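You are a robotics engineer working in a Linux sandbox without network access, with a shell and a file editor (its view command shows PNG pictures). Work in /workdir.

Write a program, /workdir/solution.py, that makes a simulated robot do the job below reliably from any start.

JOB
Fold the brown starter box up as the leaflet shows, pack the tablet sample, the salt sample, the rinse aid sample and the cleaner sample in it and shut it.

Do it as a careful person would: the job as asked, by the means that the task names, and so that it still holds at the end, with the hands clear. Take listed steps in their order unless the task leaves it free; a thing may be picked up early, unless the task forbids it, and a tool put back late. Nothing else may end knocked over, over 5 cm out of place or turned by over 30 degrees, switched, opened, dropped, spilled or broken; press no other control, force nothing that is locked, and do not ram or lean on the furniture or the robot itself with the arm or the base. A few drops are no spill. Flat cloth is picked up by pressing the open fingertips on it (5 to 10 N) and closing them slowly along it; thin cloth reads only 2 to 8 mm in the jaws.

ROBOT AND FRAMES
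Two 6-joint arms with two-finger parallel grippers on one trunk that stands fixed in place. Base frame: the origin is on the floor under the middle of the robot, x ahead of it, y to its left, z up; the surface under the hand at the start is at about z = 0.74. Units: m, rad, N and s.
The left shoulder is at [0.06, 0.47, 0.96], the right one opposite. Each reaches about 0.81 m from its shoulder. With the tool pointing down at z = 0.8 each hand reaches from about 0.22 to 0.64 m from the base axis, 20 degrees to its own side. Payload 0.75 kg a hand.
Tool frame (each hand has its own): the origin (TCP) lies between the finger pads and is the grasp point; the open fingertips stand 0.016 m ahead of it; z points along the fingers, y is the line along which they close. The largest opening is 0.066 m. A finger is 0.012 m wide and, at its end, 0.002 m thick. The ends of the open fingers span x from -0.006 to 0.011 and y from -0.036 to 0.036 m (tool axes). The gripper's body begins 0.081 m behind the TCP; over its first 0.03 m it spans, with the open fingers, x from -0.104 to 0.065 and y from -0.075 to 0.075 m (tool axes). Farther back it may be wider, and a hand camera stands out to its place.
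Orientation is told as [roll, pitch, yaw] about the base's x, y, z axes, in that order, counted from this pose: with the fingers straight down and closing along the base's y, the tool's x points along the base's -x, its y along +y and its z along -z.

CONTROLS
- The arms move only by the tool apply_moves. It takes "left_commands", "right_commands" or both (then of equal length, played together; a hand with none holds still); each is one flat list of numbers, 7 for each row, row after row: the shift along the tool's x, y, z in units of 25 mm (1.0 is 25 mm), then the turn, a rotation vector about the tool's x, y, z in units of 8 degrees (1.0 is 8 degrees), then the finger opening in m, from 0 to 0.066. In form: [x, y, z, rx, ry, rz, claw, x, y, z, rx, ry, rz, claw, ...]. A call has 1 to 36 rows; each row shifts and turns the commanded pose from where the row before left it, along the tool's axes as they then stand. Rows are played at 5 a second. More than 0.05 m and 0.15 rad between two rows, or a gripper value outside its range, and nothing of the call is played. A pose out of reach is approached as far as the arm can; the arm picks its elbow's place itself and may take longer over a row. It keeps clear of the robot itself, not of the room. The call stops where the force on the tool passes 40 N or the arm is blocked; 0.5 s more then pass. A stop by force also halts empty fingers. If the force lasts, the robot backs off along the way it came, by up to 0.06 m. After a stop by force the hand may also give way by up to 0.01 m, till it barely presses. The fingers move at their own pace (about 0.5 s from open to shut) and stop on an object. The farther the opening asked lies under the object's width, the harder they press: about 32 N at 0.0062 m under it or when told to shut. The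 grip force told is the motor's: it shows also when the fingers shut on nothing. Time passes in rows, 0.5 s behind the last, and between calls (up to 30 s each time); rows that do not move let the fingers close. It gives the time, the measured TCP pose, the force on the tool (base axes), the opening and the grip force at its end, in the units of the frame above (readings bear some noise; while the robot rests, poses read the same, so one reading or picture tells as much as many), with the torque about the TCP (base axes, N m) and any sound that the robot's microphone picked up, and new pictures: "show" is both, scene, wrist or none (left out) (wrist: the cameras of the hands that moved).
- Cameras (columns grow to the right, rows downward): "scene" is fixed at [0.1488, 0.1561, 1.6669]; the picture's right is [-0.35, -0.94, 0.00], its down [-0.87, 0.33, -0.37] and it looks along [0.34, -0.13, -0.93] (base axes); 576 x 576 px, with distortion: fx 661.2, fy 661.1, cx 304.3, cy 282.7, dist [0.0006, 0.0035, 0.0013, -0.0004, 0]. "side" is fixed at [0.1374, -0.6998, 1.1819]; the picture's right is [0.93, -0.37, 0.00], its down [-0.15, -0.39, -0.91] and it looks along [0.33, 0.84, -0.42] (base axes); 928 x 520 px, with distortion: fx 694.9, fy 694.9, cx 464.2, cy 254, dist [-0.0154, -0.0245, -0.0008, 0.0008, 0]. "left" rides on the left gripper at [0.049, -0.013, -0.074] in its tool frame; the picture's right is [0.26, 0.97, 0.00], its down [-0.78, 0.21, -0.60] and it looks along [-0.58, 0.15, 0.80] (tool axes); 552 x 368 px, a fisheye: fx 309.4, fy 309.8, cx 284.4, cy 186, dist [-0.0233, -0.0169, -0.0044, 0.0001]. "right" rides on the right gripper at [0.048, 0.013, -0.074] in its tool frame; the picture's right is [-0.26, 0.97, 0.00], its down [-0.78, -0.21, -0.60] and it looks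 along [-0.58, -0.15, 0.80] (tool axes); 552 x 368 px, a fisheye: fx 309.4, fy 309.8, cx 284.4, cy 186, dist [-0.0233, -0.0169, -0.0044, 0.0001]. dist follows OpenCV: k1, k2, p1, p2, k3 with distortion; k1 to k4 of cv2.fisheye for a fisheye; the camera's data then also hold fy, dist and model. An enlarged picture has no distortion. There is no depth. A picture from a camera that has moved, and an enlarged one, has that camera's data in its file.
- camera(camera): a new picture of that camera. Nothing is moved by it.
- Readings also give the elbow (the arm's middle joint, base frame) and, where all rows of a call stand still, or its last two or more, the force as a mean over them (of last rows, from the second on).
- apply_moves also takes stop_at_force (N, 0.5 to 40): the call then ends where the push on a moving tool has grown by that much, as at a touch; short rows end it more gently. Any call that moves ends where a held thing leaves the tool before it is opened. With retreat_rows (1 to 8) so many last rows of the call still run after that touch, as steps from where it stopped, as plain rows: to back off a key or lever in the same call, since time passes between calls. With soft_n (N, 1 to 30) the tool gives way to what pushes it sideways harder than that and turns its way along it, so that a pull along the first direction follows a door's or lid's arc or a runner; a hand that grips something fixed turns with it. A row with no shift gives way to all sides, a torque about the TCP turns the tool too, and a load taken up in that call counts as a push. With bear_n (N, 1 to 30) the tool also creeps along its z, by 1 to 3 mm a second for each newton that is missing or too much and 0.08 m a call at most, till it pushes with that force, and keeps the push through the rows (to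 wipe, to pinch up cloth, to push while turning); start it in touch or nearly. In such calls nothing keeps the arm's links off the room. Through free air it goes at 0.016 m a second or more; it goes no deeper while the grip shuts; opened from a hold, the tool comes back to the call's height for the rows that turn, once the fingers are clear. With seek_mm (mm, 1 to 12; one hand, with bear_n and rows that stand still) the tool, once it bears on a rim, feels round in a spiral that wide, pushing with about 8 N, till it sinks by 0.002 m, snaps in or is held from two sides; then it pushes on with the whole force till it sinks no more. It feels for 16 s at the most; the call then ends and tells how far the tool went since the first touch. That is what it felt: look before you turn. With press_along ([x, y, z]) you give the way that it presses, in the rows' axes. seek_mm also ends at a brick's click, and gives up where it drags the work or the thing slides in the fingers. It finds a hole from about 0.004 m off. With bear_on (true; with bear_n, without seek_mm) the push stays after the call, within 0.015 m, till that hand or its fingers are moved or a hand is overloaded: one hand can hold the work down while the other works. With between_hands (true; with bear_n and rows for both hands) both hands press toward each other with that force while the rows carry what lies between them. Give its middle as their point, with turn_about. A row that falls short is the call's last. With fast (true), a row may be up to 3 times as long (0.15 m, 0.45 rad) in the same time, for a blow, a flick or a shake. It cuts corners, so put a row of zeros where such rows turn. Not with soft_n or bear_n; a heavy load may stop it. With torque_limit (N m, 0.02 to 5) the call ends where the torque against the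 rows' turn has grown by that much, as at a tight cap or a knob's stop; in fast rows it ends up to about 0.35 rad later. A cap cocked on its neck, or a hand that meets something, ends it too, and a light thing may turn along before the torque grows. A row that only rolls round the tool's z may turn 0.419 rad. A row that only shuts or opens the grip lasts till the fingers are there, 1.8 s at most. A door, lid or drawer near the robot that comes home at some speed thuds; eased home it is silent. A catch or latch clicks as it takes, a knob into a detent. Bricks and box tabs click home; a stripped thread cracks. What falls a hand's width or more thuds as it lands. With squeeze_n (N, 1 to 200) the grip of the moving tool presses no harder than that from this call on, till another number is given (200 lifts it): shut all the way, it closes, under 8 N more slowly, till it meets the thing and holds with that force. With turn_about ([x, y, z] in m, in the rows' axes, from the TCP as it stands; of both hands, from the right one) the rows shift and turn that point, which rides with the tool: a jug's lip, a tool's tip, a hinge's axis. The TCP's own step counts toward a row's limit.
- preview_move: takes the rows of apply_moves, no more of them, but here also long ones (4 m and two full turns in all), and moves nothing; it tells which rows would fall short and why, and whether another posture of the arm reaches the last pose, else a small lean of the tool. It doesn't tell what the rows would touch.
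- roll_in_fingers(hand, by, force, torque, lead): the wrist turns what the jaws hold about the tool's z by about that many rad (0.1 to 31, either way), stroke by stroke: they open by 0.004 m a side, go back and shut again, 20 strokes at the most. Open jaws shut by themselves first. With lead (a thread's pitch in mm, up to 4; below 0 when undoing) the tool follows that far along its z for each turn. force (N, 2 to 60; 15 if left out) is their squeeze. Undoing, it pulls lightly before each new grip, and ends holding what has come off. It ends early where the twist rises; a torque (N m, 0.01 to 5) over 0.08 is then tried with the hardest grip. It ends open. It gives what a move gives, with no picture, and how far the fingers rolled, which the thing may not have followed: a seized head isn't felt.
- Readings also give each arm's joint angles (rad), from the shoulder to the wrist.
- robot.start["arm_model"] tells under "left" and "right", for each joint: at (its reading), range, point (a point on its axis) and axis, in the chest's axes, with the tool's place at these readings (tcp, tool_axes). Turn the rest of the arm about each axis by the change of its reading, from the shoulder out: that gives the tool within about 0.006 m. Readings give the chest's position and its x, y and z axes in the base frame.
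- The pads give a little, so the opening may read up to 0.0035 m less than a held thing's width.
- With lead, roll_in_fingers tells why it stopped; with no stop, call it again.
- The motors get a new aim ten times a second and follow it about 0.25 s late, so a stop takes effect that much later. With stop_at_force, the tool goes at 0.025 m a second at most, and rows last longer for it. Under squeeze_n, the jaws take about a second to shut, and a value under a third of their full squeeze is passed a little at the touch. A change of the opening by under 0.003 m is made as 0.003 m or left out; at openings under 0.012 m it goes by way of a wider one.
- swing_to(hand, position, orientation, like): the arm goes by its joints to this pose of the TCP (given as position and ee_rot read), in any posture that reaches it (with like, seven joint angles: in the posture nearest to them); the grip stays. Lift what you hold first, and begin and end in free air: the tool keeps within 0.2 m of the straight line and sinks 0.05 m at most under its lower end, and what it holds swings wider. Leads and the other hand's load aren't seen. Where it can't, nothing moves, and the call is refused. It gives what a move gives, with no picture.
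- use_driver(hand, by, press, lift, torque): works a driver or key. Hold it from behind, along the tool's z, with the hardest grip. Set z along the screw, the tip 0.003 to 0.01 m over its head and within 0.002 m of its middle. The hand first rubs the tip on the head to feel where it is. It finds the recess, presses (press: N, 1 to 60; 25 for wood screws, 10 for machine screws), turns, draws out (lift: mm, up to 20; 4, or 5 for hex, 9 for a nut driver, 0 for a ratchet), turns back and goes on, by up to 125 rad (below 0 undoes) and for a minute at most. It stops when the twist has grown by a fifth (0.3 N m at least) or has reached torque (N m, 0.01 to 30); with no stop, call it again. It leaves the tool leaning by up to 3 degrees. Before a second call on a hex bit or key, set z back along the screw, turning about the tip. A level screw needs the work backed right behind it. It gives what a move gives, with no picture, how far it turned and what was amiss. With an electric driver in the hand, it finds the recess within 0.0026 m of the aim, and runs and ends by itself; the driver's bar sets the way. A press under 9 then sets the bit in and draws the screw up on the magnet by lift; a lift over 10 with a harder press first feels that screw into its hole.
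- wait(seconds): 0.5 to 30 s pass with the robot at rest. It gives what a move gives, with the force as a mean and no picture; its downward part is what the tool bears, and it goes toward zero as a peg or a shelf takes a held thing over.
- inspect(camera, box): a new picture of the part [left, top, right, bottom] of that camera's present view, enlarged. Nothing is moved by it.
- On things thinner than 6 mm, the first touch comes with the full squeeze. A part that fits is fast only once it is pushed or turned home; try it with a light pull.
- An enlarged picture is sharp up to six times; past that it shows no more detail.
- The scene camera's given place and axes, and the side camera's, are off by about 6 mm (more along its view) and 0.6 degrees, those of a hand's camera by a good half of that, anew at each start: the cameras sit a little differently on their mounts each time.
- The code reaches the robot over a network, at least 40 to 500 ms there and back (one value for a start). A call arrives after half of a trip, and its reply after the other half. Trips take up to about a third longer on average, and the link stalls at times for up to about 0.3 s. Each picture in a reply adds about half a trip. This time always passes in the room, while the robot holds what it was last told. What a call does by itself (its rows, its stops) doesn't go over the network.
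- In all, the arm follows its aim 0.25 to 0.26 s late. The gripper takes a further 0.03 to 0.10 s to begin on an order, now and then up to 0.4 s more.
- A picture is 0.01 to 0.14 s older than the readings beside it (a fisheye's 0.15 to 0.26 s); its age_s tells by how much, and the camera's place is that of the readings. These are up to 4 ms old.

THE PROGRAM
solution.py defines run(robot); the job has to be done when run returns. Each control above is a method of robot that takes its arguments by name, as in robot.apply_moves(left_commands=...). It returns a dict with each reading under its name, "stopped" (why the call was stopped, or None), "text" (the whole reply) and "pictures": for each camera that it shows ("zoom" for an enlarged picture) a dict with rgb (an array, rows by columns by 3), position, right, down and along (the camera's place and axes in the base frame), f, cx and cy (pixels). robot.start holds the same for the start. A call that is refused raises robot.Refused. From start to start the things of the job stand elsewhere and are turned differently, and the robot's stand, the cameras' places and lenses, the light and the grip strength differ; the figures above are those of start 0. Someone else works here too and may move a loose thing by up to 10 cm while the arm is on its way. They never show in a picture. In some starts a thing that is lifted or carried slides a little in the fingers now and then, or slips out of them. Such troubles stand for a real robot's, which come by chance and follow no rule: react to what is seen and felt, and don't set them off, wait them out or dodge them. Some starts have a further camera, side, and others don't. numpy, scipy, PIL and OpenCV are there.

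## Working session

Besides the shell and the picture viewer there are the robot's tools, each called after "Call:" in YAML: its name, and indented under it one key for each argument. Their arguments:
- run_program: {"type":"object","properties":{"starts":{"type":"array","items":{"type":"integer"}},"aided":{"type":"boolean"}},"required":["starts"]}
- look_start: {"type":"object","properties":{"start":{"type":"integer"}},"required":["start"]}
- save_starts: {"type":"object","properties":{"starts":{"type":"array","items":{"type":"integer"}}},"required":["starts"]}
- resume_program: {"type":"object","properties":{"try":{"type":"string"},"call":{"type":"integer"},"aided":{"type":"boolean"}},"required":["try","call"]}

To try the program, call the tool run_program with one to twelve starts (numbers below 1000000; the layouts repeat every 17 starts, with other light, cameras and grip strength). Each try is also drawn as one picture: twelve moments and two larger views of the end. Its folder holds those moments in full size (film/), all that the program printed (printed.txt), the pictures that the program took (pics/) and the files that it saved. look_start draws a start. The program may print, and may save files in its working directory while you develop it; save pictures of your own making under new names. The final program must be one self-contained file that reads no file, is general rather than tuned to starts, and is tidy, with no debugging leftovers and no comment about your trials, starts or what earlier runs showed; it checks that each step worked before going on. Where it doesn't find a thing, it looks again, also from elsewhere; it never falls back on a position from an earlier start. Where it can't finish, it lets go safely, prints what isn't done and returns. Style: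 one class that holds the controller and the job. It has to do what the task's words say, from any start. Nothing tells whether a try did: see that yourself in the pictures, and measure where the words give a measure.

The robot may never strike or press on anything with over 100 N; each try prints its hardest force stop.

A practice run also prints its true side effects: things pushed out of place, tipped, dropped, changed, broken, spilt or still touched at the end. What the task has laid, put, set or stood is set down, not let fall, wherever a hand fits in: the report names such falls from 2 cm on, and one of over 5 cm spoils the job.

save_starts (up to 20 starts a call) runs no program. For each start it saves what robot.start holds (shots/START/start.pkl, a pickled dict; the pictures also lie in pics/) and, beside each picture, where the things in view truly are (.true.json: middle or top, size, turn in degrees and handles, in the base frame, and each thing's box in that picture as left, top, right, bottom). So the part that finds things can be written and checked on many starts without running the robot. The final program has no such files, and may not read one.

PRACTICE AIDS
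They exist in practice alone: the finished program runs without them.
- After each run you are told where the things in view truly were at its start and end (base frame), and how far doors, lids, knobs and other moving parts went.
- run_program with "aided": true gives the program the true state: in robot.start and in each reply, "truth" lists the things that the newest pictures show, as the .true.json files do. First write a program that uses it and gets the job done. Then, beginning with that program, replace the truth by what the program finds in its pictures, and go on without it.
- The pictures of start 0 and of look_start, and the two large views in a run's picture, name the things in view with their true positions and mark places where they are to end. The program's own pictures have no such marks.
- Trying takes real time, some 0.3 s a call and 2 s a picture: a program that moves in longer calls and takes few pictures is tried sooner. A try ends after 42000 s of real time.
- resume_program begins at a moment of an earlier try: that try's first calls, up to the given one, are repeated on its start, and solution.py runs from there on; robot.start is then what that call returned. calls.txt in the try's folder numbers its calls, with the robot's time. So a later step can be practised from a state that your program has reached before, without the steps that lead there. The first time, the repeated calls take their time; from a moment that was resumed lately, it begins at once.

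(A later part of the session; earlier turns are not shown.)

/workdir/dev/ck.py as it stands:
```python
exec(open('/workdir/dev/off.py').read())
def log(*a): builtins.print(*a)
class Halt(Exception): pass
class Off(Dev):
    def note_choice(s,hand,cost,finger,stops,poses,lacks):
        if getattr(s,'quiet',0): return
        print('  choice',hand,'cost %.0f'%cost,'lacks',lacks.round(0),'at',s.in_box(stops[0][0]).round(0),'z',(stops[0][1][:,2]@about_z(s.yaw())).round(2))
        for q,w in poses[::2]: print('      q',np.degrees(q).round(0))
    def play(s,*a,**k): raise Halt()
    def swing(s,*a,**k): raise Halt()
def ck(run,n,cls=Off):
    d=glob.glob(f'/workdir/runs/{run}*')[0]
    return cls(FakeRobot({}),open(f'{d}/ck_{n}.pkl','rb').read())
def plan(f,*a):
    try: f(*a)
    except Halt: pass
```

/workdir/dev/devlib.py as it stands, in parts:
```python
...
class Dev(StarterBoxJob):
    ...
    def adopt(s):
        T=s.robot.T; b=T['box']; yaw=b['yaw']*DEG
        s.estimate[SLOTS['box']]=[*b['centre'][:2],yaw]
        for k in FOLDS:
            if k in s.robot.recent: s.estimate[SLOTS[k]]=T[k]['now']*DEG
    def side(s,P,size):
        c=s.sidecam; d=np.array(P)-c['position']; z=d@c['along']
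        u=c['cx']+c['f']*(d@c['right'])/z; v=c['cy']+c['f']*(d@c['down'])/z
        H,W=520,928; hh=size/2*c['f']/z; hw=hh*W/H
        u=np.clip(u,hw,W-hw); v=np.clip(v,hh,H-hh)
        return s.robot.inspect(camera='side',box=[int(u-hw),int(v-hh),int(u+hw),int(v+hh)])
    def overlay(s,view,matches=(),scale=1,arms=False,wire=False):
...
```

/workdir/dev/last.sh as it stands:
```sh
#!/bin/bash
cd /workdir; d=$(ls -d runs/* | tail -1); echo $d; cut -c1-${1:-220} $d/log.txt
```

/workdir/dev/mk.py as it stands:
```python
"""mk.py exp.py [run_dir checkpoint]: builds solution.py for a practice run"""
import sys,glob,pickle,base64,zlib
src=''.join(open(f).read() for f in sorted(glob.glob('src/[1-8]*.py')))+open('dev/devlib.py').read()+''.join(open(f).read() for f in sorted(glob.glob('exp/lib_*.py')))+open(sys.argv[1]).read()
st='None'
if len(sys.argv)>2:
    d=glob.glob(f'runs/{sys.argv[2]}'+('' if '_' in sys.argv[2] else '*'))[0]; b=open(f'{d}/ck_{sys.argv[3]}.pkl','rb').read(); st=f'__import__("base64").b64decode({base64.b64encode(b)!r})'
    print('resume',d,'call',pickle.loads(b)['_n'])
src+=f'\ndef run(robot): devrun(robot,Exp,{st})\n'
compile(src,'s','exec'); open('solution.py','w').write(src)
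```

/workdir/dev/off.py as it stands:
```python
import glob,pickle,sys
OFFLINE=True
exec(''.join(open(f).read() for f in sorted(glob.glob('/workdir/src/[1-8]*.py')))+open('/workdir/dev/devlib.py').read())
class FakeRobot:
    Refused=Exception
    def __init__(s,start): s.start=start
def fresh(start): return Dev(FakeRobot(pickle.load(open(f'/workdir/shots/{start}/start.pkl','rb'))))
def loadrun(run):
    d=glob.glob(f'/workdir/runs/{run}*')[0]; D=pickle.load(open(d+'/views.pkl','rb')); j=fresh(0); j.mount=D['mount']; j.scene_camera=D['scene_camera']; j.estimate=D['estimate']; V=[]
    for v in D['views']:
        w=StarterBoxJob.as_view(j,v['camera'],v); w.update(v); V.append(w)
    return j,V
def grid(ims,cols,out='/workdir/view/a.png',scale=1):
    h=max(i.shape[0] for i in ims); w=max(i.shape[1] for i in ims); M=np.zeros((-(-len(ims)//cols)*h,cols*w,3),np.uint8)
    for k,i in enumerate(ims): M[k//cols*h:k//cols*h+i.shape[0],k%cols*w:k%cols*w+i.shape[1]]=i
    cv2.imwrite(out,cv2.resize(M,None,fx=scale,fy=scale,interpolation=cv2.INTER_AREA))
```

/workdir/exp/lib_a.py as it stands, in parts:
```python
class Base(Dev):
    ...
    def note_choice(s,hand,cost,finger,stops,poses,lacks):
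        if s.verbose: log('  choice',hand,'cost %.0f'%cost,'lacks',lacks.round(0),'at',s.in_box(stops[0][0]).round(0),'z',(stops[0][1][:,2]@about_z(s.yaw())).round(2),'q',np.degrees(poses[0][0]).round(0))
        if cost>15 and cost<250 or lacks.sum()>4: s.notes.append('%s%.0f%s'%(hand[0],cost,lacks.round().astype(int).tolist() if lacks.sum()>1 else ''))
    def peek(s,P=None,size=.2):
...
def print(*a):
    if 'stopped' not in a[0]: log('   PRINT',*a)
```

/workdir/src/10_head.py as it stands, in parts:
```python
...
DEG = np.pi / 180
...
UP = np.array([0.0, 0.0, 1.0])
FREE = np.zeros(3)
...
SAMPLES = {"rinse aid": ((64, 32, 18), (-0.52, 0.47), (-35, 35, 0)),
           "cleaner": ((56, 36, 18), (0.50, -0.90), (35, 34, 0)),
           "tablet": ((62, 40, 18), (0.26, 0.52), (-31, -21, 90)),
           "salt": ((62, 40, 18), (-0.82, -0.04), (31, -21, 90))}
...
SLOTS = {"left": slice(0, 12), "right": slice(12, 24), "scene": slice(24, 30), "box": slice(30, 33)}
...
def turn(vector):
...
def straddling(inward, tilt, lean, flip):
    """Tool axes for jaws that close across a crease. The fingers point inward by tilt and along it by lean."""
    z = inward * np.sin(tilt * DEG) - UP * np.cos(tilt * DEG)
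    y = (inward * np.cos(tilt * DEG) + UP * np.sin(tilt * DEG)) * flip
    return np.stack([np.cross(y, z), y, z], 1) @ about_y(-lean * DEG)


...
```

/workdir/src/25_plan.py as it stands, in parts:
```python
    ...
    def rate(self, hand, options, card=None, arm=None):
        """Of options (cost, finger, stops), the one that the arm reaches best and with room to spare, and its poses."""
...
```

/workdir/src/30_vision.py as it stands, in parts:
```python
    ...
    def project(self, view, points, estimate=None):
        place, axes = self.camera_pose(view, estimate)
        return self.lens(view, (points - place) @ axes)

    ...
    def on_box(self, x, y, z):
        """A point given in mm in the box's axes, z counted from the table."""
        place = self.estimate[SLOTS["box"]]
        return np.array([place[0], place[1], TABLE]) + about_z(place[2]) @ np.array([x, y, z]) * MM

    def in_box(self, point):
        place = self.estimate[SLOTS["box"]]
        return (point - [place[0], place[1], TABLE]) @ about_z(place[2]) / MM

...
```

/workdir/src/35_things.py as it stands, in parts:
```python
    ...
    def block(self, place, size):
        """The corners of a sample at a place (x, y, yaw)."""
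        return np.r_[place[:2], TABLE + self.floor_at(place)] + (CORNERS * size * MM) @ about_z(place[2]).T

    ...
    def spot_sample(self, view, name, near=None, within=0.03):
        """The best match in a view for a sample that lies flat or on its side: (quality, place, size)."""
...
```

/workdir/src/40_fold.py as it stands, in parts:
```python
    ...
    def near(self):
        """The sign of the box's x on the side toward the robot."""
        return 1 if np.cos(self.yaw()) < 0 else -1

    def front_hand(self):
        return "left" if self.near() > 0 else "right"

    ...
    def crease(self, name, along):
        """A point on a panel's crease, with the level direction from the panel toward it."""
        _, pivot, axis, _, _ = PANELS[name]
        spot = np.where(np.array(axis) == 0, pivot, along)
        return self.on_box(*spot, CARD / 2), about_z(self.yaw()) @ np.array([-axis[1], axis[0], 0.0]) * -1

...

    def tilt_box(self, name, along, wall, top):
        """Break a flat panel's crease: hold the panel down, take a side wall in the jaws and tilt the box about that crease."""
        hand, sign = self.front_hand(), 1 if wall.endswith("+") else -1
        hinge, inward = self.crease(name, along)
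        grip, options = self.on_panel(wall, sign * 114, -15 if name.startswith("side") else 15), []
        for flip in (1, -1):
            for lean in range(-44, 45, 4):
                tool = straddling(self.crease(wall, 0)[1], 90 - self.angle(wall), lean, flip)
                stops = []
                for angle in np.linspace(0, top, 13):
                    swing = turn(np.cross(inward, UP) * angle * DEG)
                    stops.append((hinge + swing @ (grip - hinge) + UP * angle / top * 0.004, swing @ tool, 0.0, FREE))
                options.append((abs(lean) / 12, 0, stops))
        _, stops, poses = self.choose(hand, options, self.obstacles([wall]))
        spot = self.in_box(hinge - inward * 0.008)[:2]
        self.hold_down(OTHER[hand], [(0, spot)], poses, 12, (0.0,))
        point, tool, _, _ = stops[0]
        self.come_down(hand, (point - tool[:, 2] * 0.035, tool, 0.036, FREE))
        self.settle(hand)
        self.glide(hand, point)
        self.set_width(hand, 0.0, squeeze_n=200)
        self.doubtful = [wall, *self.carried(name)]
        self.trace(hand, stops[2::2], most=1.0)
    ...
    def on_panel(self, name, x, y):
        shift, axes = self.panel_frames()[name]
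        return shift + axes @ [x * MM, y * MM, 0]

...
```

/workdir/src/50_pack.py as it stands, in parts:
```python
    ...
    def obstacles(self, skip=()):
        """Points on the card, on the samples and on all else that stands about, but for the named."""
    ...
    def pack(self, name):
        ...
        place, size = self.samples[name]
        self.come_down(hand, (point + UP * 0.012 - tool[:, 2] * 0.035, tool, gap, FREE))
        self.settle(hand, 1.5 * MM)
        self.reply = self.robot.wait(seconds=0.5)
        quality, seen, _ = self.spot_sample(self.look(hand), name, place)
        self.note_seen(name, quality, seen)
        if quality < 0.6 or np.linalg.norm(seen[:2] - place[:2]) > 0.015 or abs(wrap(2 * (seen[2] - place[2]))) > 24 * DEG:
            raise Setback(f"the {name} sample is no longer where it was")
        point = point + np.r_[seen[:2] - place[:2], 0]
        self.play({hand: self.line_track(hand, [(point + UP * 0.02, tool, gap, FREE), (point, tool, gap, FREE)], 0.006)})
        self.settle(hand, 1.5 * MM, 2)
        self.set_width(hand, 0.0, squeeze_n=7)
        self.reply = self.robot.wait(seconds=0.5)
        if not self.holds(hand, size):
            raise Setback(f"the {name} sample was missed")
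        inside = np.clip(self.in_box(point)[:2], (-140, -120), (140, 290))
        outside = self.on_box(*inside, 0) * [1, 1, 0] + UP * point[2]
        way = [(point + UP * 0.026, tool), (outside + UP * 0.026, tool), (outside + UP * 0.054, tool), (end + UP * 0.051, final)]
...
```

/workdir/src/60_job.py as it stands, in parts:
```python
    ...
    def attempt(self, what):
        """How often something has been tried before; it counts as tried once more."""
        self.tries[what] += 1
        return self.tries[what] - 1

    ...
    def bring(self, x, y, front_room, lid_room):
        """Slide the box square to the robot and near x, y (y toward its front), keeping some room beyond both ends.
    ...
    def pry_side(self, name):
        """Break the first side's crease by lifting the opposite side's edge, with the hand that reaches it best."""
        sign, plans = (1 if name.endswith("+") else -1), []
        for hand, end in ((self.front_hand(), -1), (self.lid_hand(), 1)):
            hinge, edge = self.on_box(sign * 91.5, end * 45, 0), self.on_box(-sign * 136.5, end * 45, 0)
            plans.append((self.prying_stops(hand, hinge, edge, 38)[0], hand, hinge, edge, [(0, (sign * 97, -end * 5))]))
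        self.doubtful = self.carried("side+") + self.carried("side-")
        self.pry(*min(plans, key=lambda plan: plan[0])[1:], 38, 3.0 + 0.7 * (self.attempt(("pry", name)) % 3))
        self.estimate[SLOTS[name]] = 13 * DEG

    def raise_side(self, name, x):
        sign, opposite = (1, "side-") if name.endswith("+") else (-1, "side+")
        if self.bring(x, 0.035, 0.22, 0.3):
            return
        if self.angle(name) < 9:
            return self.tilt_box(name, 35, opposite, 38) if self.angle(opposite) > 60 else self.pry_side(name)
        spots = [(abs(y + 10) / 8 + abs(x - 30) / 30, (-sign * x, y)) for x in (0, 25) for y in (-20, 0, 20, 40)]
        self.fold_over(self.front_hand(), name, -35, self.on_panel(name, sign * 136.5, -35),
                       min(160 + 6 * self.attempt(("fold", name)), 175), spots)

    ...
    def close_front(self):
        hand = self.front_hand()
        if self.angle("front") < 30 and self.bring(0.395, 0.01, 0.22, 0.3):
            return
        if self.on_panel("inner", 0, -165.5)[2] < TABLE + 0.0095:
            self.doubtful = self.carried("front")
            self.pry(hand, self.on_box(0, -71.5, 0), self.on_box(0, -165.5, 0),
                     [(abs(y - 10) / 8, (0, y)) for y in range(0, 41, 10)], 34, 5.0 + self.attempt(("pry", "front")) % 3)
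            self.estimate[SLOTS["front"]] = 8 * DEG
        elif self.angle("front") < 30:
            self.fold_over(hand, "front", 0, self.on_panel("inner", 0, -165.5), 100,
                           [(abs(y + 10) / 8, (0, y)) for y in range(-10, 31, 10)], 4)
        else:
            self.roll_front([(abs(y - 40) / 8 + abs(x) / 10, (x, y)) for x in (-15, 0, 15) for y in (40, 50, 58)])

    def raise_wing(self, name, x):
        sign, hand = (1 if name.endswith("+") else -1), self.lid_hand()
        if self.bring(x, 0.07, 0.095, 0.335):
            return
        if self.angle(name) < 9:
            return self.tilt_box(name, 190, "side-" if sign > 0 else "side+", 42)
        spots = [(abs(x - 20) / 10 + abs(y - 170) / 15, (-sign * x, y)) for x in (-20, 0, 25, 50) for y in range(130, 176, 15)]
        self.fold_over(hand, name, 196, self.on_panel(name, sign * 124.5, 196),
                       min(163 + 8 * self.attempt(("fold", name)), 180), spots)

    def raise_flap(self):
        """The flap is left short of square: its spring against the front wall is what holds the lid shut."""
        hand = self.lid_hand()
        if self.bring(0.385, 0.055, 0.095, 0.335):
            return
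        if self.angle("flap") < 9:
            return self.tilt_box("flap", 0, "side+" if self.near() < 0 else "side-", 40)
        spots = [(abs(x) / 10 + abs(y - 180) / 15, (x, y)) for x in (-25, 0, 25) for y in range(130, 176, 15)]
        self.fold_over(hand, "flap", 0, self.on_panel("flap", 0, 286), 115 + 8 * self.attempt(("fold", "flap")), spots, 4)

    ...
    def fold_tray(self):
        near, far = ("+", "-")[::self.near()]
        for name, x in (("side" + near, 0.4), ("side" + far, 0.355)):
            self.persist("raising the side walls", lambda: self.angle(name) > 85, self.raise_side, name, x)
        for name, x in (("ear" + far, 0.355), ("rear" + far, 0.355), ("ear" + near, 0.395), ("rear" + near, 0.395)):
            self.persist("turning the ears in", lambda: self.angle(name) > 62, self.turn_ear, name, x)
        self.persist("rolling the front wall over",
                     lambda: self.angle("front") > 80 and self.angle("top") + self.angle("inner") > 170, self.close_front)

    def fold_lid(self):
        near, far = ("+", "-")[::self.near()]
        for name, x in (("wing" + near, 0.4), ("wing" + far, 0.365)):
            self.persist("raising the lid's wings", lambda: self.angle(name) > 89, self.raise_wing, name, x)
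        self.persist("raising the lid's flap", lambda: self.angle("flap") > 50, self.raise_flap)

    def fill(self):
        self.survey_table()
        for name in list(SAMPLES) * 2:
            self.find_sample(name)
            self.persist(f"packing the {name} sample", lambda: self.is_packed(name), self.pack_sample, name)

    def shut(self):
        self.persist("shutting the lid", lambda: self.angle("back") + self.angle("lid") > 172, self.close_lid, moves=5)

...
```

View /workdir/start0/pics/000_scene.png

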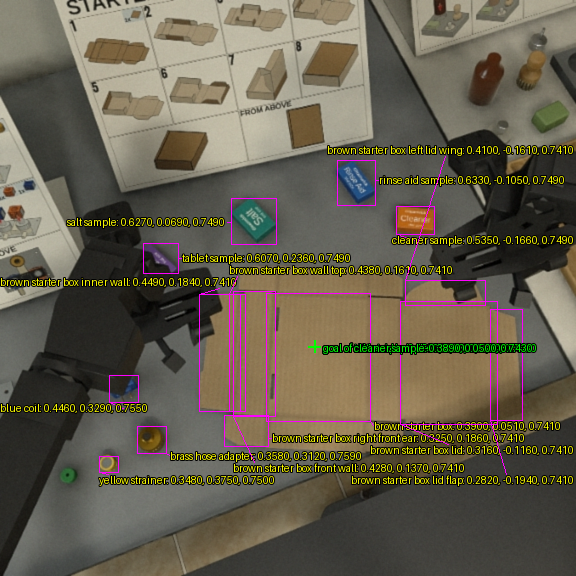

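```bash
cd /workdir && cp -r src exp/old/src_091 && python3 - <<'E'
import re
p='src/40_fold.py'; s=open(p).read()
a=s.index('    def tilt_box('); b=s.index('        spot = self.in_box(hinge - inward * 0.008)')
s=s[:a]+'''    def tilt_box(self, name, along, walls, top):
        """Break a flat panel's crease: hold the panel down, take a side wall in the jaws and tilt the box about that crease."""
        hand, plans = self.front_hand(), []
        hinge, inward = self.crease(name, along)
        for wall in walls:
            grip = self.on_panel(wall, 114 if wall.endswith("+") else -114, -15 if name.startswith("side") else 15)
            options = []
            for flip in (1, -1):
                for lean in range(-44, 45, 4):
                    tool = straddling(self.crease(wall, 0)[1], 90 - self.angle(wall), lean, flip)
                    stops = []
                    for angle in np.linspace(0, top, 13):
                        swing = turn(np.cross(inward, UP) * angle * DEG)
                        stops.append((hinge + swing @ (grip - hinge) + UP * angle / top * 0.004, swing @ tool, 0.0, FREE))
                    options.append((abs(lean) / 12, 0, stops))
            plans.append((*self.rate(hand, options, self.obstacles([wall])), wall))
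        _, _, stops, poses, wall = min(plans, key=lambda plan: plan[0])
'''+s[b:]
open(p,'w').write(s)
p='src/60_job.py'; s=open(p).read()
s=s.replace('self.tilt_box(name, 35, opposite, 38)','self.tilt_box(name, 35, [opposite], 38)')
s=s.replace('self.tilt_box(name, 190, "side-" if sign > 0 else "side+", 42)','self.tilt_box(name, 190, ["side-" if sign > 0 else "side+"], 42)')
s=s.replace('self.tilt_box("flap", 0, "side+" if self.near() < 0 else "side-", 40)','self.tilt_box("flap", 0, ["side+", "side-"], 40)')
s=s.replace('38, 3.0 + 0.7 * (self.attempt(("pry", name)) % 3))','38, (3.8, 4.5, 3.2)[self.attempt(("pry", name)) % 3])')
s=s.replace('34, 5.0 + self.attempt(("pry", "front")) % 3)','34, (6, 7, 5)[self.attempt(("pry", "front")) % 3])')
s=s.replace('''        if self.bring(x, 0.035, 0.22, 0.3):
            return
        if self.angle(name) < 9:
            return self.tilt_box(name, 35, [opposite], 38) if self.angle(opposite) > 60 else self.pry_side(name)
''','''        first = self.angle(name) < 9 and self.angle(opposite) < 60
        if self.bring(0.385 if first else x, 0.035, 0.22, 0.3):
            return
        if self.angle(name) < 9:
            return self.pry_side(name) if first else self.tilt_box(name, 35, [opposite], 38)
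''')
s=s.replace('(("side" + near, 0.4), ("side" + far, 0.355))','(("side" + near, 0.42), ("side" + far, 0.355))')
open(p,'w').write(s)
E
cat > exp/a.py <<'E'
class Exp(Base):
    verbose=1
    def main(s):
        s.fold_lid(); s.verbose=0; s.fill(); s.shut(); log('DONE')
E
python3 - <<'E'
exec(open('/workdir/dev/ck.py').read())
j=ck('091',25); plan(j.raise_flap)
E
sed -n 630,640p runs/091_start3/calls.txt | cut -c1-200
python3 dev/mk.py exp/a.py 091_start3 25
```

```text
  choice left cost 3 lacks [0. 0. 0. 0.] at [91. 15. 24.] z [ 0.01  0.64 -0.77]
      q [-50.  33. 112. -85.  26. 117.]
      q [-57.  28.  92. -17.  45.  43.]
      q [-64.  46.  42.  -1.  92.  26.]
  choice left cost 175 lacks [0. 0. 0. 0.] at [-91.  15.  24.] z [-0.01  0.59 -0.81]
      q [-36.  51.  73. -45.  43. -95.]
      q [ -43.   54.   43.  -12.   72. -129.]
      q [ -51.   64.   11.    3.  107. -139.]
  choice right cost 5 lacks [0. 0. 0. 0.] at [ -0. 258.   4.] z [-0.13 -0.11 -0.98]
      q [ 39.  29. 112.  -0.  28.   0.]
630 1010.9 s apply_moves
631 1012.1 s apply_moves
632 1013.3 s apply_moves
633 1014.6 s apply_moves
634 1015.5 s apply_moves
635 1016.9 s apply_moves
636 1018.5 s apply_moves
637 1020.7 s apply_moves
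638 1022.5 s swing_to
639 1023.5 s apply_moves
640 1026.5 s apply_moves
resume runs/091_start3 call 897
```

Call:
resume_program:
  try: "091_start3"
  call: 897
  aided: true

```text
start 3: the program ran to its end; ended at 1867 s after 296 calls; force stops 1, the hardest at 40 N; side effects: none; picture: runs/092_start3/film.png
truly, at the start (base frame, m): brown starter box middle [0.395, -0.025, 0.741], turned 179.0 degrees; tablet sample middle [0.606, -0.083, 0.749], turned 175.0 degrees; brown starter box inside top [0.395, -0.026, 0.743], turned 179.0 degrees; salt sample middle [0.604, 0.042, 0.749], turned -166.0 degrees; rinse aid sample middle [0.677, -0.167, 0.749], turned -104.0 degrees; cleaner sample middle [0.595, -0.258, 0.749], turned 136.0 degrees; brown starter box front wall middle [0.396, 0.07, 0.741], turned to -0.0 degrees (shut 90.0, open 0.0); brown starter box wall top middle [0.396, 0.096, 0.741], turned to -0.0 degrees (shut 90.0, open 0.0); brown starter box right front ear middle [0.282, 0.074, 0.741], turned to -0.0 degrees (shut 90.0, open 0.0); brown starter box lid middle [0.392, -0.208, 0.741], turned to -0.0 degrees (shut 90.0, open 0.0); brown starter box inner wall middle [0.397, 0.121, 0.741], turned to 0.0 degrees (shut 90.0, open 0.0); brown starter box right side middle [0.28, -0.023, 0.741], turned to 0.0 degrees (shut 90.0, open 0.0); brown starter box lid flap middle [0.391, -0.292, 0.741], turned to 0.0 degrees (shut 90.0, open 0.0); brown starter box right lid wing middle [0.288, -0.209, 0.741], turned to 0.0 degrees (shut 90.0, open 0.0); brown starter box back wall middle [0.393, -0.119, 0.741], turned to -0.0 degrees (shut 90.0, open 0.0); brass hose adapter middle [0.358, 0.212, 0.759], turned -90.0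 degrees
truly, at the end (base frame, m): brown starter box middle [0.385, 0.049, 0.741], turned 179.0 degrees; tablet sample middle [0.418, 0.07, 0.752], turned -94.0 degrees; brown starter box inside top [0.385, 0.048, 0.743], turned 179.0 degrees; salt sample middle [0.351, 0.075, 0.752], turned 89.0 degrees; rinse aid sample middle [0.414, 0.014, 0.752], turned 179.0 degrees; cleaner sample middle [0.35, 0.016, 0.752], turned 179.0 degrees; green flow restrictor middle [0.353, 0.33, 0.746], turned -90.0 degrees; inlet valve body middle [0.452, 0.44, 0.765], turned -90.0 degrees; yellow strainer middle [0.348, 0.275, 0.75], turned -90.0 degrees; orange coil middle [0.446, 0.311, 0.755], turned -95.0 degrees; bamboo tray middle [0.423, -0.563, 0.751], turned -90.0 degrees; steel plunger middle [0.433, 0.588, 0.765], turned -90.0 degrees; brass hose adapter middle [0.358, 0.212, 0.759], turned -90.0 degrees; plunger block middle [0.433, 0.61, 0.748], turned -90.0 degrees; brown starter box lid flap middle [0.382, -0.209, 0.758], turned to 62.4 degrees (shut 90.0, open 0.0); blue coil middle [0.446, 0.229, 0.755], turned -83.0 degrees
truly, parts that move: brown starter box front wall turns from 90 (shut) to 0 (open) degrees: -0 at the start, -0 to 96.9 on the way, 89.4 at the end; brown starter box wall top turns from 90 (shut) to 0 (open) degrees: -0 at the start, -0 to 97.9 on the way, 81 at the end; brown starter box right front ear turns from 90 (shut) to 0 (open) degrees: -0 at the start, -69.6 to 126.2 on the way, 89.6 at the end; brown starter box lid turns from 90 (shut) to 0 (open) degrees: -0 at the start, -0.1 to 2 on the way, -0 at the end; brown starter box inner wall turns from 90 (shut) to 0 (open) degrees: 0 at the start, -1.4 to 110.2 on the way, 98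 at the end; brown starter box right side turns from 90 (shut) to 0 (open) degrees: 0 at the start, 0 to 158 on the way, 90.6 at the end; brown starter box lid flap turns from 90 (shut) to 0 (open) degrees: 0 at the start, 0 to 109.4 on the way, 62.4 at the end; brown starter box right lid wing turns from 90 (shut) to 0 (open) degrees: 0 at the start, 0 to 150.9 on the way, 89.4 at the end
EXC
```

```bash
cd /workdir && dev/last.sh 200
```

```text
runs/092_start3
  choice left cost 3 lacks [0. 0. 0. 0.] at [91. 15. 24.] z [ 0.01  0.64 -0.77] q [-50.  33. 112. -85.  26. 117.]
  choice left cost 175 lacks [0. 0. 0. 0.] at [-91.  15.  24.] z [-0.01  0.59 -0.81] q [-36.  51.  73. -45.  43. -95.]
  choice right cost 5 lacks [0. 0. 0. 0.] at [ -0. 258.   4.] z [-0.13 -0.11 -0.98] q [ 39.  29. 112.  -0.  28.   0.]
     [91. 19. 52.] lag [ 0. -0.  1.] x [ 0.3 -0.6  0.8] w2 F [ 0 -2 -8] q [-52  29 108 -54  26  84] 
     [91. 27. 79.] lag [ 1. -0.  1.] x [ 0.3 -0.6  0.7] w2 F [  1  -3 -10] q [-55  27 101 -30  34  58] 
     [ 91.  37. 105.] lag [ 1. -0.  1.] x [ 0.3 -0.6  0.7] w2 F [-5  7 -2] q [-57  28  92 -17  45  43] 
     [ 91.  50. 130.] lag [ 1. -1.  0.] x [ 0.3 -0.6  0.7] w2 F [-5  8 -4] q [-60  31  80  -9  58  34] 
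     [ 91.  66. 152.] lag [ 1. -0.  2.] x [ 0.3 -0.5  0.8] w2 F [-6 10 -7] q [-62  36  65  -4  73  29] 
     [ 91.  84. 173.] lag [ 1. -0.  3.] x [ 0.2 -0.5  0.9] w2 F [-8 18 -9] q [-64  46  42  -1  92  26] 
25 c933 t1480 tilt_box flap | l175 held side+91 flap40 top flap40 => flap17 @386,49,178 d[-5, -3, -1]
  choice right cost 0 lacks [0. 0. 0. 0.] at [  0. 292.   2.] z [-0.   -0.47 -0.88] q [ 24.  28. 122.  57.  30. -24.]
  choice left cost 5 lacks [0. 0. 0. 0.] at [ -0. 160.   7.] z [-0.01  0.71 -0.71] q [-53.  59.  65. -57.  31.  81.]
     [ -0. 276.   9.] lag [-5.  8. -0.] x [-0.   1.9  1.2] w30 F [  4  -1 -11] q [ 26  27 120  55  30 -20] 
     [ -0. 269.  18.] lag [-4. -1.  4.] x [-0.2  2.3  3.6] w30 F [ -1  -1 -14] q [ 27  26 119  53  31 -16] 
     [ -0. 256.  26.] lag [ 1. -6.  3.] x [-0.5  1.2  4.3] w31 F [ -1  -3 -13] q [ 29  26 118  50  31 -12] 
     [ -0. 250.  26.] lag [ 1.  3. -2.] x [-0.2  1.7  3.4] w31 F [-10 -10   0] q [ 36  27 111  21  35  21] 
     [ -0. 242.  25.] lag [ 1.  2. -2.] x [-0.2  1.7  1.9] w30 F [ -9 -10   4] q [ 36  28 109  21  35  22] 
     [ -0. 242.  25.] lag [ 1.  2. -2.] x [-0.2  1.8  0.3] w30 F [-4 -5  6] q [ 36  28 109  21  35  22] 
26 c966 t1528 fold_over flap | held flap108 => flap62  
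27 c983 t1549 pull_sample rinse aid | r97 r16 =>   
28 c1005 t1583 pack rinse aid | seen 0.97 [0, -1, 0] =>   
29 c1026 t1617 pack cleaner | l306[0, 0, 4, 0] seen 0.97 [0, -1, 0] =>   
30 c1045 t1648 pack tablet | seen 0.96 [0, -1, -1] =>   
31 c1055 t1666 pull_sample salt | l206[0, 0, 14, 0] l16 =>   
32 c1075 t1698 pack salt | r315[0, 0, 7, 0] seen 0.98 [1, -1, 0] =>   
33 c1091 t1721 pack salt | seen 0.94 [0, -7, 1] =>   
34 c1108 t1746 pack salt | seen 0.94 [0, -7, -1] =>   
35 c1125 t1770 pack salt | seen 0.94 [-1, -7, 1] =>   
36 c1142 t1794 pack salt | seen 0.95 [0, -6, 1] =>   
37 c1159 t1818 pack salt | seen 0.95 [0, -6, -1] =>   
38 c1175 t1841 pack salt | seen 0.94 [-1, -6, 0] =>   
39 c1193 t1867 pack salt | seen 0.95 [0, -5, 0] =>   
UNFINISHED
```

```bash
cd /workdir && python3 - <<'E'
exec(open('/workdir/dev/off.py').read())
j,V=loadrun('092')
print(len(V),[v['camera'][0] for v in V[-8:]])
ims=[cv2.resize(v['rgb'][:,:,::-1],(552,552*v['rgb'].shape[0]//v['rgb'].shape[1])) for v in V[-4:]]
grid(ims,2)
for v in V:
    if 'salt sample' in v['fresh']: print(v['n'],v['camera'],np.round(v['T']['salt sample']['centre'],4),v['T']['salt sample']['yaw'],end=' | ')
E
```

```text
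55 ['s', 's', 'l', 's', 's', 'l', 's', 's']
913 scene [0.6  0.04 0.75] -166.0 | 915 scene [0.6  0.04 0.75] -166.0 | 923 scene [0.6  0.04 0.75] -166.0 | 927 left [0.6  0.04 0.75] -166.0 | 932 right [0.6  0.04 0.75] -166.0 | 951 scene [0.6  0.04 0.75] -166.0 | 957 scene [0.6  0.04 0.75] -166.0 | 960 left [0.6  0.04 0.75] -166.0 | 965 right [0.6  0.04 0.75] -166.0 | 967 scene [0.6  0.04 0.75] -166.0 | 968 scene [0.6  0.04 0.75] -166.0 | 969 scene [0.6  0.04 0.75] -166.0 | 970 scene [0.6  0.04 0.75] -166.0 | 971 scene [0.6  0.04 0.75] -166.0 | 972 scene [0.6  0.04 0.75] -166.0 | 982 scene [0.6  0.04 0.75] -166.0 | 983 scene [0.6  0.04 0.75] -166.0 | 991 right [0.6  0.04 0.75] -166.0 | 1004 scene [0.6  0.04 0.75] -166.0 | 1005 scene [0.6  0.04 0.75] -166.0 | 1006 scene [0.6  0.04 0.75] -166.0 | 1011 right [0.6  0.04 0.75] -166.0 | 1025 scene [0.6  0.04 0.75] -166.0 | 1026 scene [0.6  0.04 0.75] -166.0 | 1027 scene [0.6  0.04 0.75] -166.0 | 1033 right [0.6  0.04 0.75] -166.0 | 1044 scene [0.6  0.04 0.75] -166.0 | 1045 scene [0.6  0.04 0.75] -166.0 | 1046 scene [0.6  0.04 0.75] -166.0 | 1054 scene [0.54 0.09 0.75] 154.0 | 1055 scene [0.54 0.09 0.75] 154.0 | 1061 left [0.54 0.09 0.75] 154.0 | 1074 scene [0.35 0.07 0.75] 89.0 | 1075 scene [0.35 0.07 0.75] 89.0 | 1080 left [0.35 0.07 0.75] 89.0 | 1090 scene [0.35 0.07 0.75] 90.0 | 1091 scene [0.35 0.07 0.75] 90.0 | 1097 left [0.35 0.07 0.75] 90.0 | 1107 scene [0.35 0.07 0.75] 89.0 | 1108 scene [0.35 0.07 0.75] 89.0 | 1114 left [0.35 0.07 0.75] 89.0 | 1124 scene [0.35 0.08 0.75] 90.0 | 1125 scene [0.35 0.08 0.75] 90.0 | 1131 left [0.35 0.08 0.75] 90.0 | 1141 scene [0.35 0.07 0.75] 90.0 | 1142 scene [0.35 0.07 0.75] 90.0 | 1148 left [0.35 0.07 0.75] 90.0 | 1158 scene [0.35 0.07 0.75] 89.0 | 1159 scene [0.35 0.07 0.75] 89.0 | 1164 left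 [0.35 0.07 0.75] 89.0 | 1174 scene [0.35 0.07 0.75] 89.0 | 1175 scene [0.35 0.07 0.75] 89.0 | 1182 left [0.35 0.07 0.75] 89.0 | 1192 scene [0.35 0.07 0.75] 89.0 | 1193 scene [0.35 0.07 0.75] 89.0 | 
```

View /workdir/view/a.png

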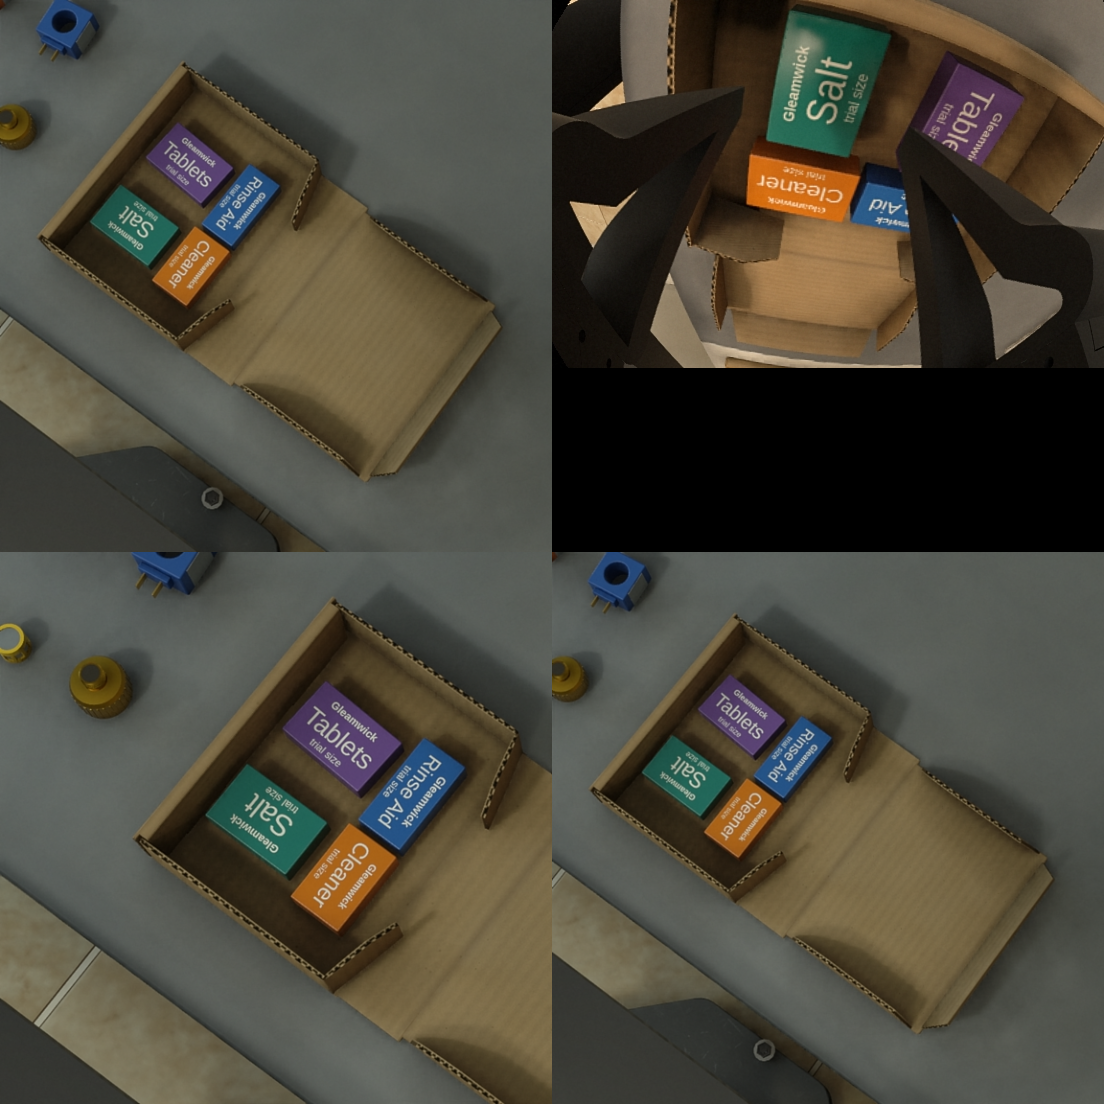

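```bash
cd /workdir && python3 - <<'E'
exec(open('/workdir/dev/off.py').read())
np.set_printoptions(precision=1)
j,V=loadrun('092')
ims=[]
for v in V[-22:]:
    j.estimate=v['est']
    out=[]
    for n in SAMPLES:
        t=v['T'][n+' sample']; c=np.array(t['centre'])
        q,p,s=j.spot_sample(v,n,c)
        if p is not None: out.append('%s %.2f %s'%(n[:4],q,((p[:2]-c[:2])*1e3).round(1)))
    if v['camera']!='scene' or v is V[-1]: print(v['n'],v['camera'],out, np.degrees(v['joints'].get(v['camera'],np.zeros(6))).round())
v=V[-3]; j.estimate=v['est']; im=j.overlay(v,scale=2,wire=True,arms=True)
for n in SAMPLES:
    t=v['T'][n+' sample']; P=j.project(v,j.block(np.r_[t['centre'][:2],t['yaw']*DEG],np.array(SAMPLES[n][0])))
    for p in P: cv2.circle(im,tuple(((p+.5)*2).astype(int)),3,(0,0,255),-1)
grid([im],1)
E
```

```text
1080 left ['rins 0.30 [ 9.  -5.6]', 'clea 0.93 [ 3.6 -2.1]', 'tabl 0.61 [ 5.3 -2.8]', 'salt 0.94 [ 3.2 -3.1]'] [-52.  35.  88.  -4.  54.  46.]
1097 left ['rins 0.36 [ 8.3 -5.3]', 'clea 0.91 [ 2.9 -2.2]', 'tabl 0.55 [ 5.1 -3.1]', 'salt 0.94 [ 3.2 -3.5]'] [-52.  35.  88.  -4.  54.  42.]
1114 left ['rins 0.34 [ 7.8 -3.6]', 'clea 0.93 [ 2.9 -2.3]', 'tabl 0.59 [ 5.  -3.3]', 'salt 0.94 [ 2.8 -3.8]'] [-52.  35.  87.  -4.  54.  46.]
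1131 left ['rins 0.35 [ 7.8 -3.1]', 'clea 0.94 [ 3.5 -2. ]', 'tabl 0.59 [ 5.4 -2.5]', 'salt 0.95 [ 3.6 -3.8]'] [-52.  35.  87.  -4.  54.  45.]
1148 left ['rins 0.37 [ 7.5 -2.5]', 'clea 0.91 [ 3.2 -2.2]', 'tabl 0.59 [ 5.3 -2.7]', 'salt 0.95 [ 3.1 -3.8]'] [-52.  35.  87.  -4.  55.  42.]
1164 left ['rins 0.38 [ 7.7 -3. ]', 'clea 0.94 [ 3.  -1.6]', 'tabl 0.57 [ 5.2 -2.6]', 'salt 0.94 [ 2.8 -3. ]'] [-52.  35.  87.  -4.  55.  44.]
1182 left ['rins 0.38 [ 7.9 -3.5]', 'clea 0.92 [ 3.  -2.4]', 'tabl 0.61 [ 5.6 -2.9]', 'salt 0.95 [ 3.1 -3.1]'] [-52.  35.  87.  -4.  54.  44.]
1193 scene ['rins 0.89 [2.9 2.7]', 'clea 0.98 [3.  0.3]', 'tabl 0.93 [2.7 1.8]', 'salt 0.90 [3.6 0.9]'] [0. 0. 0. 0. 0. 0.]
```

View /workdir/view/a.png

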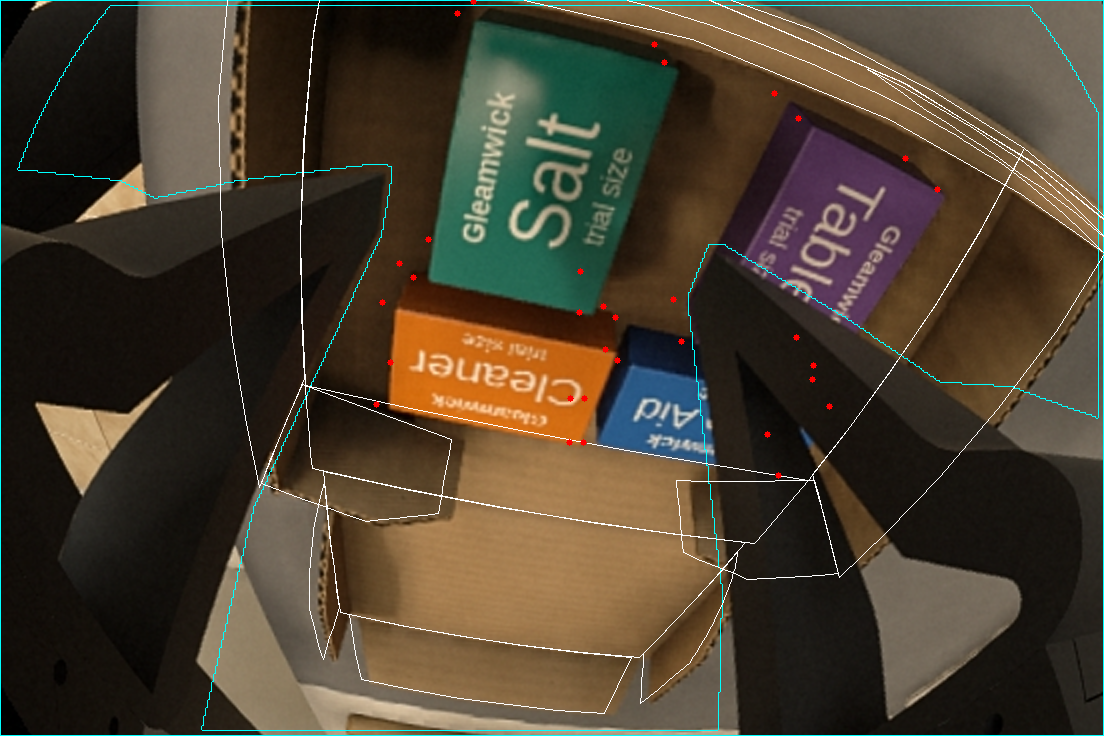

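```bash
cd /workdir && python3 - <<'E'
p='dev/devlib.py'; s=open(p).read()
s=s.replace("s.estimate[SLOTS['box']]=[*b['centre'][:2],yaw]","""if not hasattr(s,'gauge'): s.gauge=(s.estimate[SLOTS['box']][:2]-b['centre'][:2]) if not getattr(s,'ops',0) else np.array([.003,.001])
        s.estimate[SLOTS['box']]=[*(s.gauge+b['centre'][:2]),yaw]""")
open(p,'w').write(s)
p='src/50_pack.py'; s=open(p).read()
s=s.replace("""        point = point + np.r_[seen[:2] - place[:2], 0]
""","""        # What the hand's camera sees otherwise than the scene's holds for the berth too, if that is close by.
        shift = np.r_[seen[:2] - place[:2], 0]
        point, end = point + shift, end + shift * (np.linalg.norm(end - point) < 0.03)
""")
open(p,'w').write(s)
p='exp/lib_a.py'; s=open(p).read()
s=s.replace("if cost>15 and cost<250 or lacks.sum()>4:","if (cost>15 or lacks.sum()>4) and cost<90:")
open(p,'w').write(s)
E
cat > exp/a.py <<'E'
class Exp(Base):
    def note_lid(s): s.side(s.on_box(0,0,60),.3)
    def main(s):
        s.adopt(); s.fold_lid(); s.fill(); s.shut(); log('DONE')
E
python3 dev/mk.py exp/a.py 091_start3 25
```

```text
resume runs/091_start3 call 897
```

Call:
resume_program:
  try: "091_start3"
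  call: 897
  aided: true

```text
start 3: the program ran to its end; ended at 1868 s after 296 calls; force stops 0; side effects: none; picture: runs/093_start3/film.png
truly, at the start (base frame, m): brown starter box middle [0.395, -0.025, 0.741], turned 179.0 degrees; tablet sample middle [0.606, -0.083, 0.749], turned 175.0 degrees; brown starter box inside top [0.395, -0.026, 0.743], turned 179.0 degrees; salt sample middle [0.604, 0.042, 0.749], turned -166.0 degrees; rinse aid sample middle [0.677, -0.167, 0.749], turned -104.0 degrees; cleaner sample middle [0.595, -0.258, 0.749], turned 136.0 degrees; brown starter box front wall middle [0.396, 0.07, 0.741], turned to -0.0 degrees (shut 90.0, open 0.0); brown starter box wall top middle [0.396, 0.096, 0.741], turned to -0.0 degrees (shut 90.0, open 0.0); brown starter box right front ear middle [0.282, 0.074, 0.741], turned to -0.0 degrees (shut 90.0, open 0.0); brown starter box lid middle [0.392, -0.208, 0.741], turned to -0.0 degrees (shut 90.0, open 0.0); brown starter box inner wall middle [0.397, 0.121, 0.741], turned to 0.0 degrees (shut 90.0, open 0.0); brown starter box right side middle [0.28, -0.023, 0.741], turned to 0.0 degrees (shut 90.0, open 0.0); brown starter box lid flap middle [0.391, -0.292, 0.741], turned to 0.0 degrees (shut 90.0, open 0.0); brown starter box right lid wing middle [0.288, -0.209, 0.741], turned to 0.0 degrees (shut 90.0, open 0.0); brown starter box back wall middle [0.393, -0.119, 0.741], turned to -0.0 degrees (shut 90.0, open 0.0); brass hose adapter middle [0.358, 0.212, 0.759], turned -90.0 degrees
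truly, at the end (base frame, m): brown starter box middle [0.388, 0.055, 0.741], turned 179.0 degrees; tablet sample middle [0.417, 0.074, 0.752], turned -91.0 degrees; brown starter box inside top [0.388, 0.054, 0.743], turned 179.0 degrees; salt sample middle [0.356, 0.078, 0.752], turned 88.0 degrees; rinse aid sample middle [0.425, 0.016, 0.752], turned 178.0 degrees; cleaner sample middle [0.353, 0.023, 0.752], turned 178.0 degrees; green flow restrictor middle [0.353, 0.33, 0.746], turned -90.0 degrees; inlet valve body middle [0.452, 0.44, 0.765], turned -90.0 degrees; yellow strainer middle [0.348, 0.275, 0.75], turned -90.0 degrees; orange coil middle [0.446, 0.311, 0.755], turned -95.0 degrees; bamboo tray middle [0.423, -0.563, 0.751], turned -90.0 degrees; steel plunger middle [0.433, 0.588, 0.765], turned -90.0 degrees; brass hose adapter middle [0.358, 0.212, 0.759], turned -90.0 degrees; plunger block middle [0.433, 0.61, 0.748], turned -90.0 degrees; blue coil middle [0.446, 0.229, 0.755], turned -83.0 degrees; black yoke middle [0.533, 0.27, 0.75], turned -86.0 degrees
truly, parts that move: brown starter box front wall turns from 90 (shut) to 0 (open) degrees: -0 at the start, -0 to 89.5 on the way, 89.4 at the end; brown starter box wall top turns from 90 (shut) to 0 (open) degrees: -0 at the start, -0 to 81 on the way, 81 at the end; brown starter box right front ear turns from 90 (shut) to 0 (open) degrees: -0 at the start, -0 to 90 on the way, 89.6 at the end; brown starter box lid turns from 90 (shut) to 0 (open) degrees: -0 at the start, -1.6 to 91.3 on the way, 91.3 at the end; brown starter box inner wall turns from 90 (shut) to 0 (open) degrees: 0 at the start, 0 to 98 on the way, 98 at the end; brown starter box right side turns from 90 (shut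) to 0 (open) degrees: 0 at the start, 0 to 91.1 on the way, 88.9 at the end; brown starter box lid flap turns from 90 (shut) to 0 (open) degrees: 0 at the start, 0 to 112.3 on the way, 88 at the end; brown starter box right lid wing turns from 90 (shut) to 0 (open) degrees: 0 at the start, 0 to 90.8 on the way, 88.7 at the end
```

```bash
cd /workdir && dev/last.sh 260
```

```text
runs/093_start3
25 c935 t1482 tilt_box flap | held side+91 flap40 top flap40 => flap17  
26 c968 t1529 fold_over flap | held flap112 => flap64  
27 c983 t1549 pull_sample rinse aid | r16 =>   
28 c1001 t1579 pack rinse aid | seen 0.97 [0, 0, 0] =>   
29 c1021 t1613 pack cleaner | r9[0, 0, 4, 0] seen 0.97 [0, -1, 0] =>   
30 c1043 t1646 pack tablet | seen 0.95 [0, -1, -1] =>   
31 c1055 t1666 pull_sample salt | l15 =>   
32 c1072 t1695 pack salt | seen 0.98 [1, -1, 0] =>   
33 c1093 t1721 pack tablet | seen 0.94 [-1, -5, 1] =>   
34 c1137 t1782 raise_back | r48[0, 0, 0, 21] held wing+90 lid10 rear+87 flap62 back66 held wing+89 lid12 rear+85 flap62 back45 => back28 lid8 flap62 side+89 rear+82 rear-82  
35 c1193 t1868 shut_lid | held back90 flap62 lid60 rear-90 rear+90 top back90 lid61 rear-90 rear+90 top back90 lid61 rear-90 rear+90 held flap88 back87 lid91 rear-89 rear+89 => back87 lid91 flap88 rear+89 rear-89 @391,56,179 d[1, 5, 0]
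DONE
```

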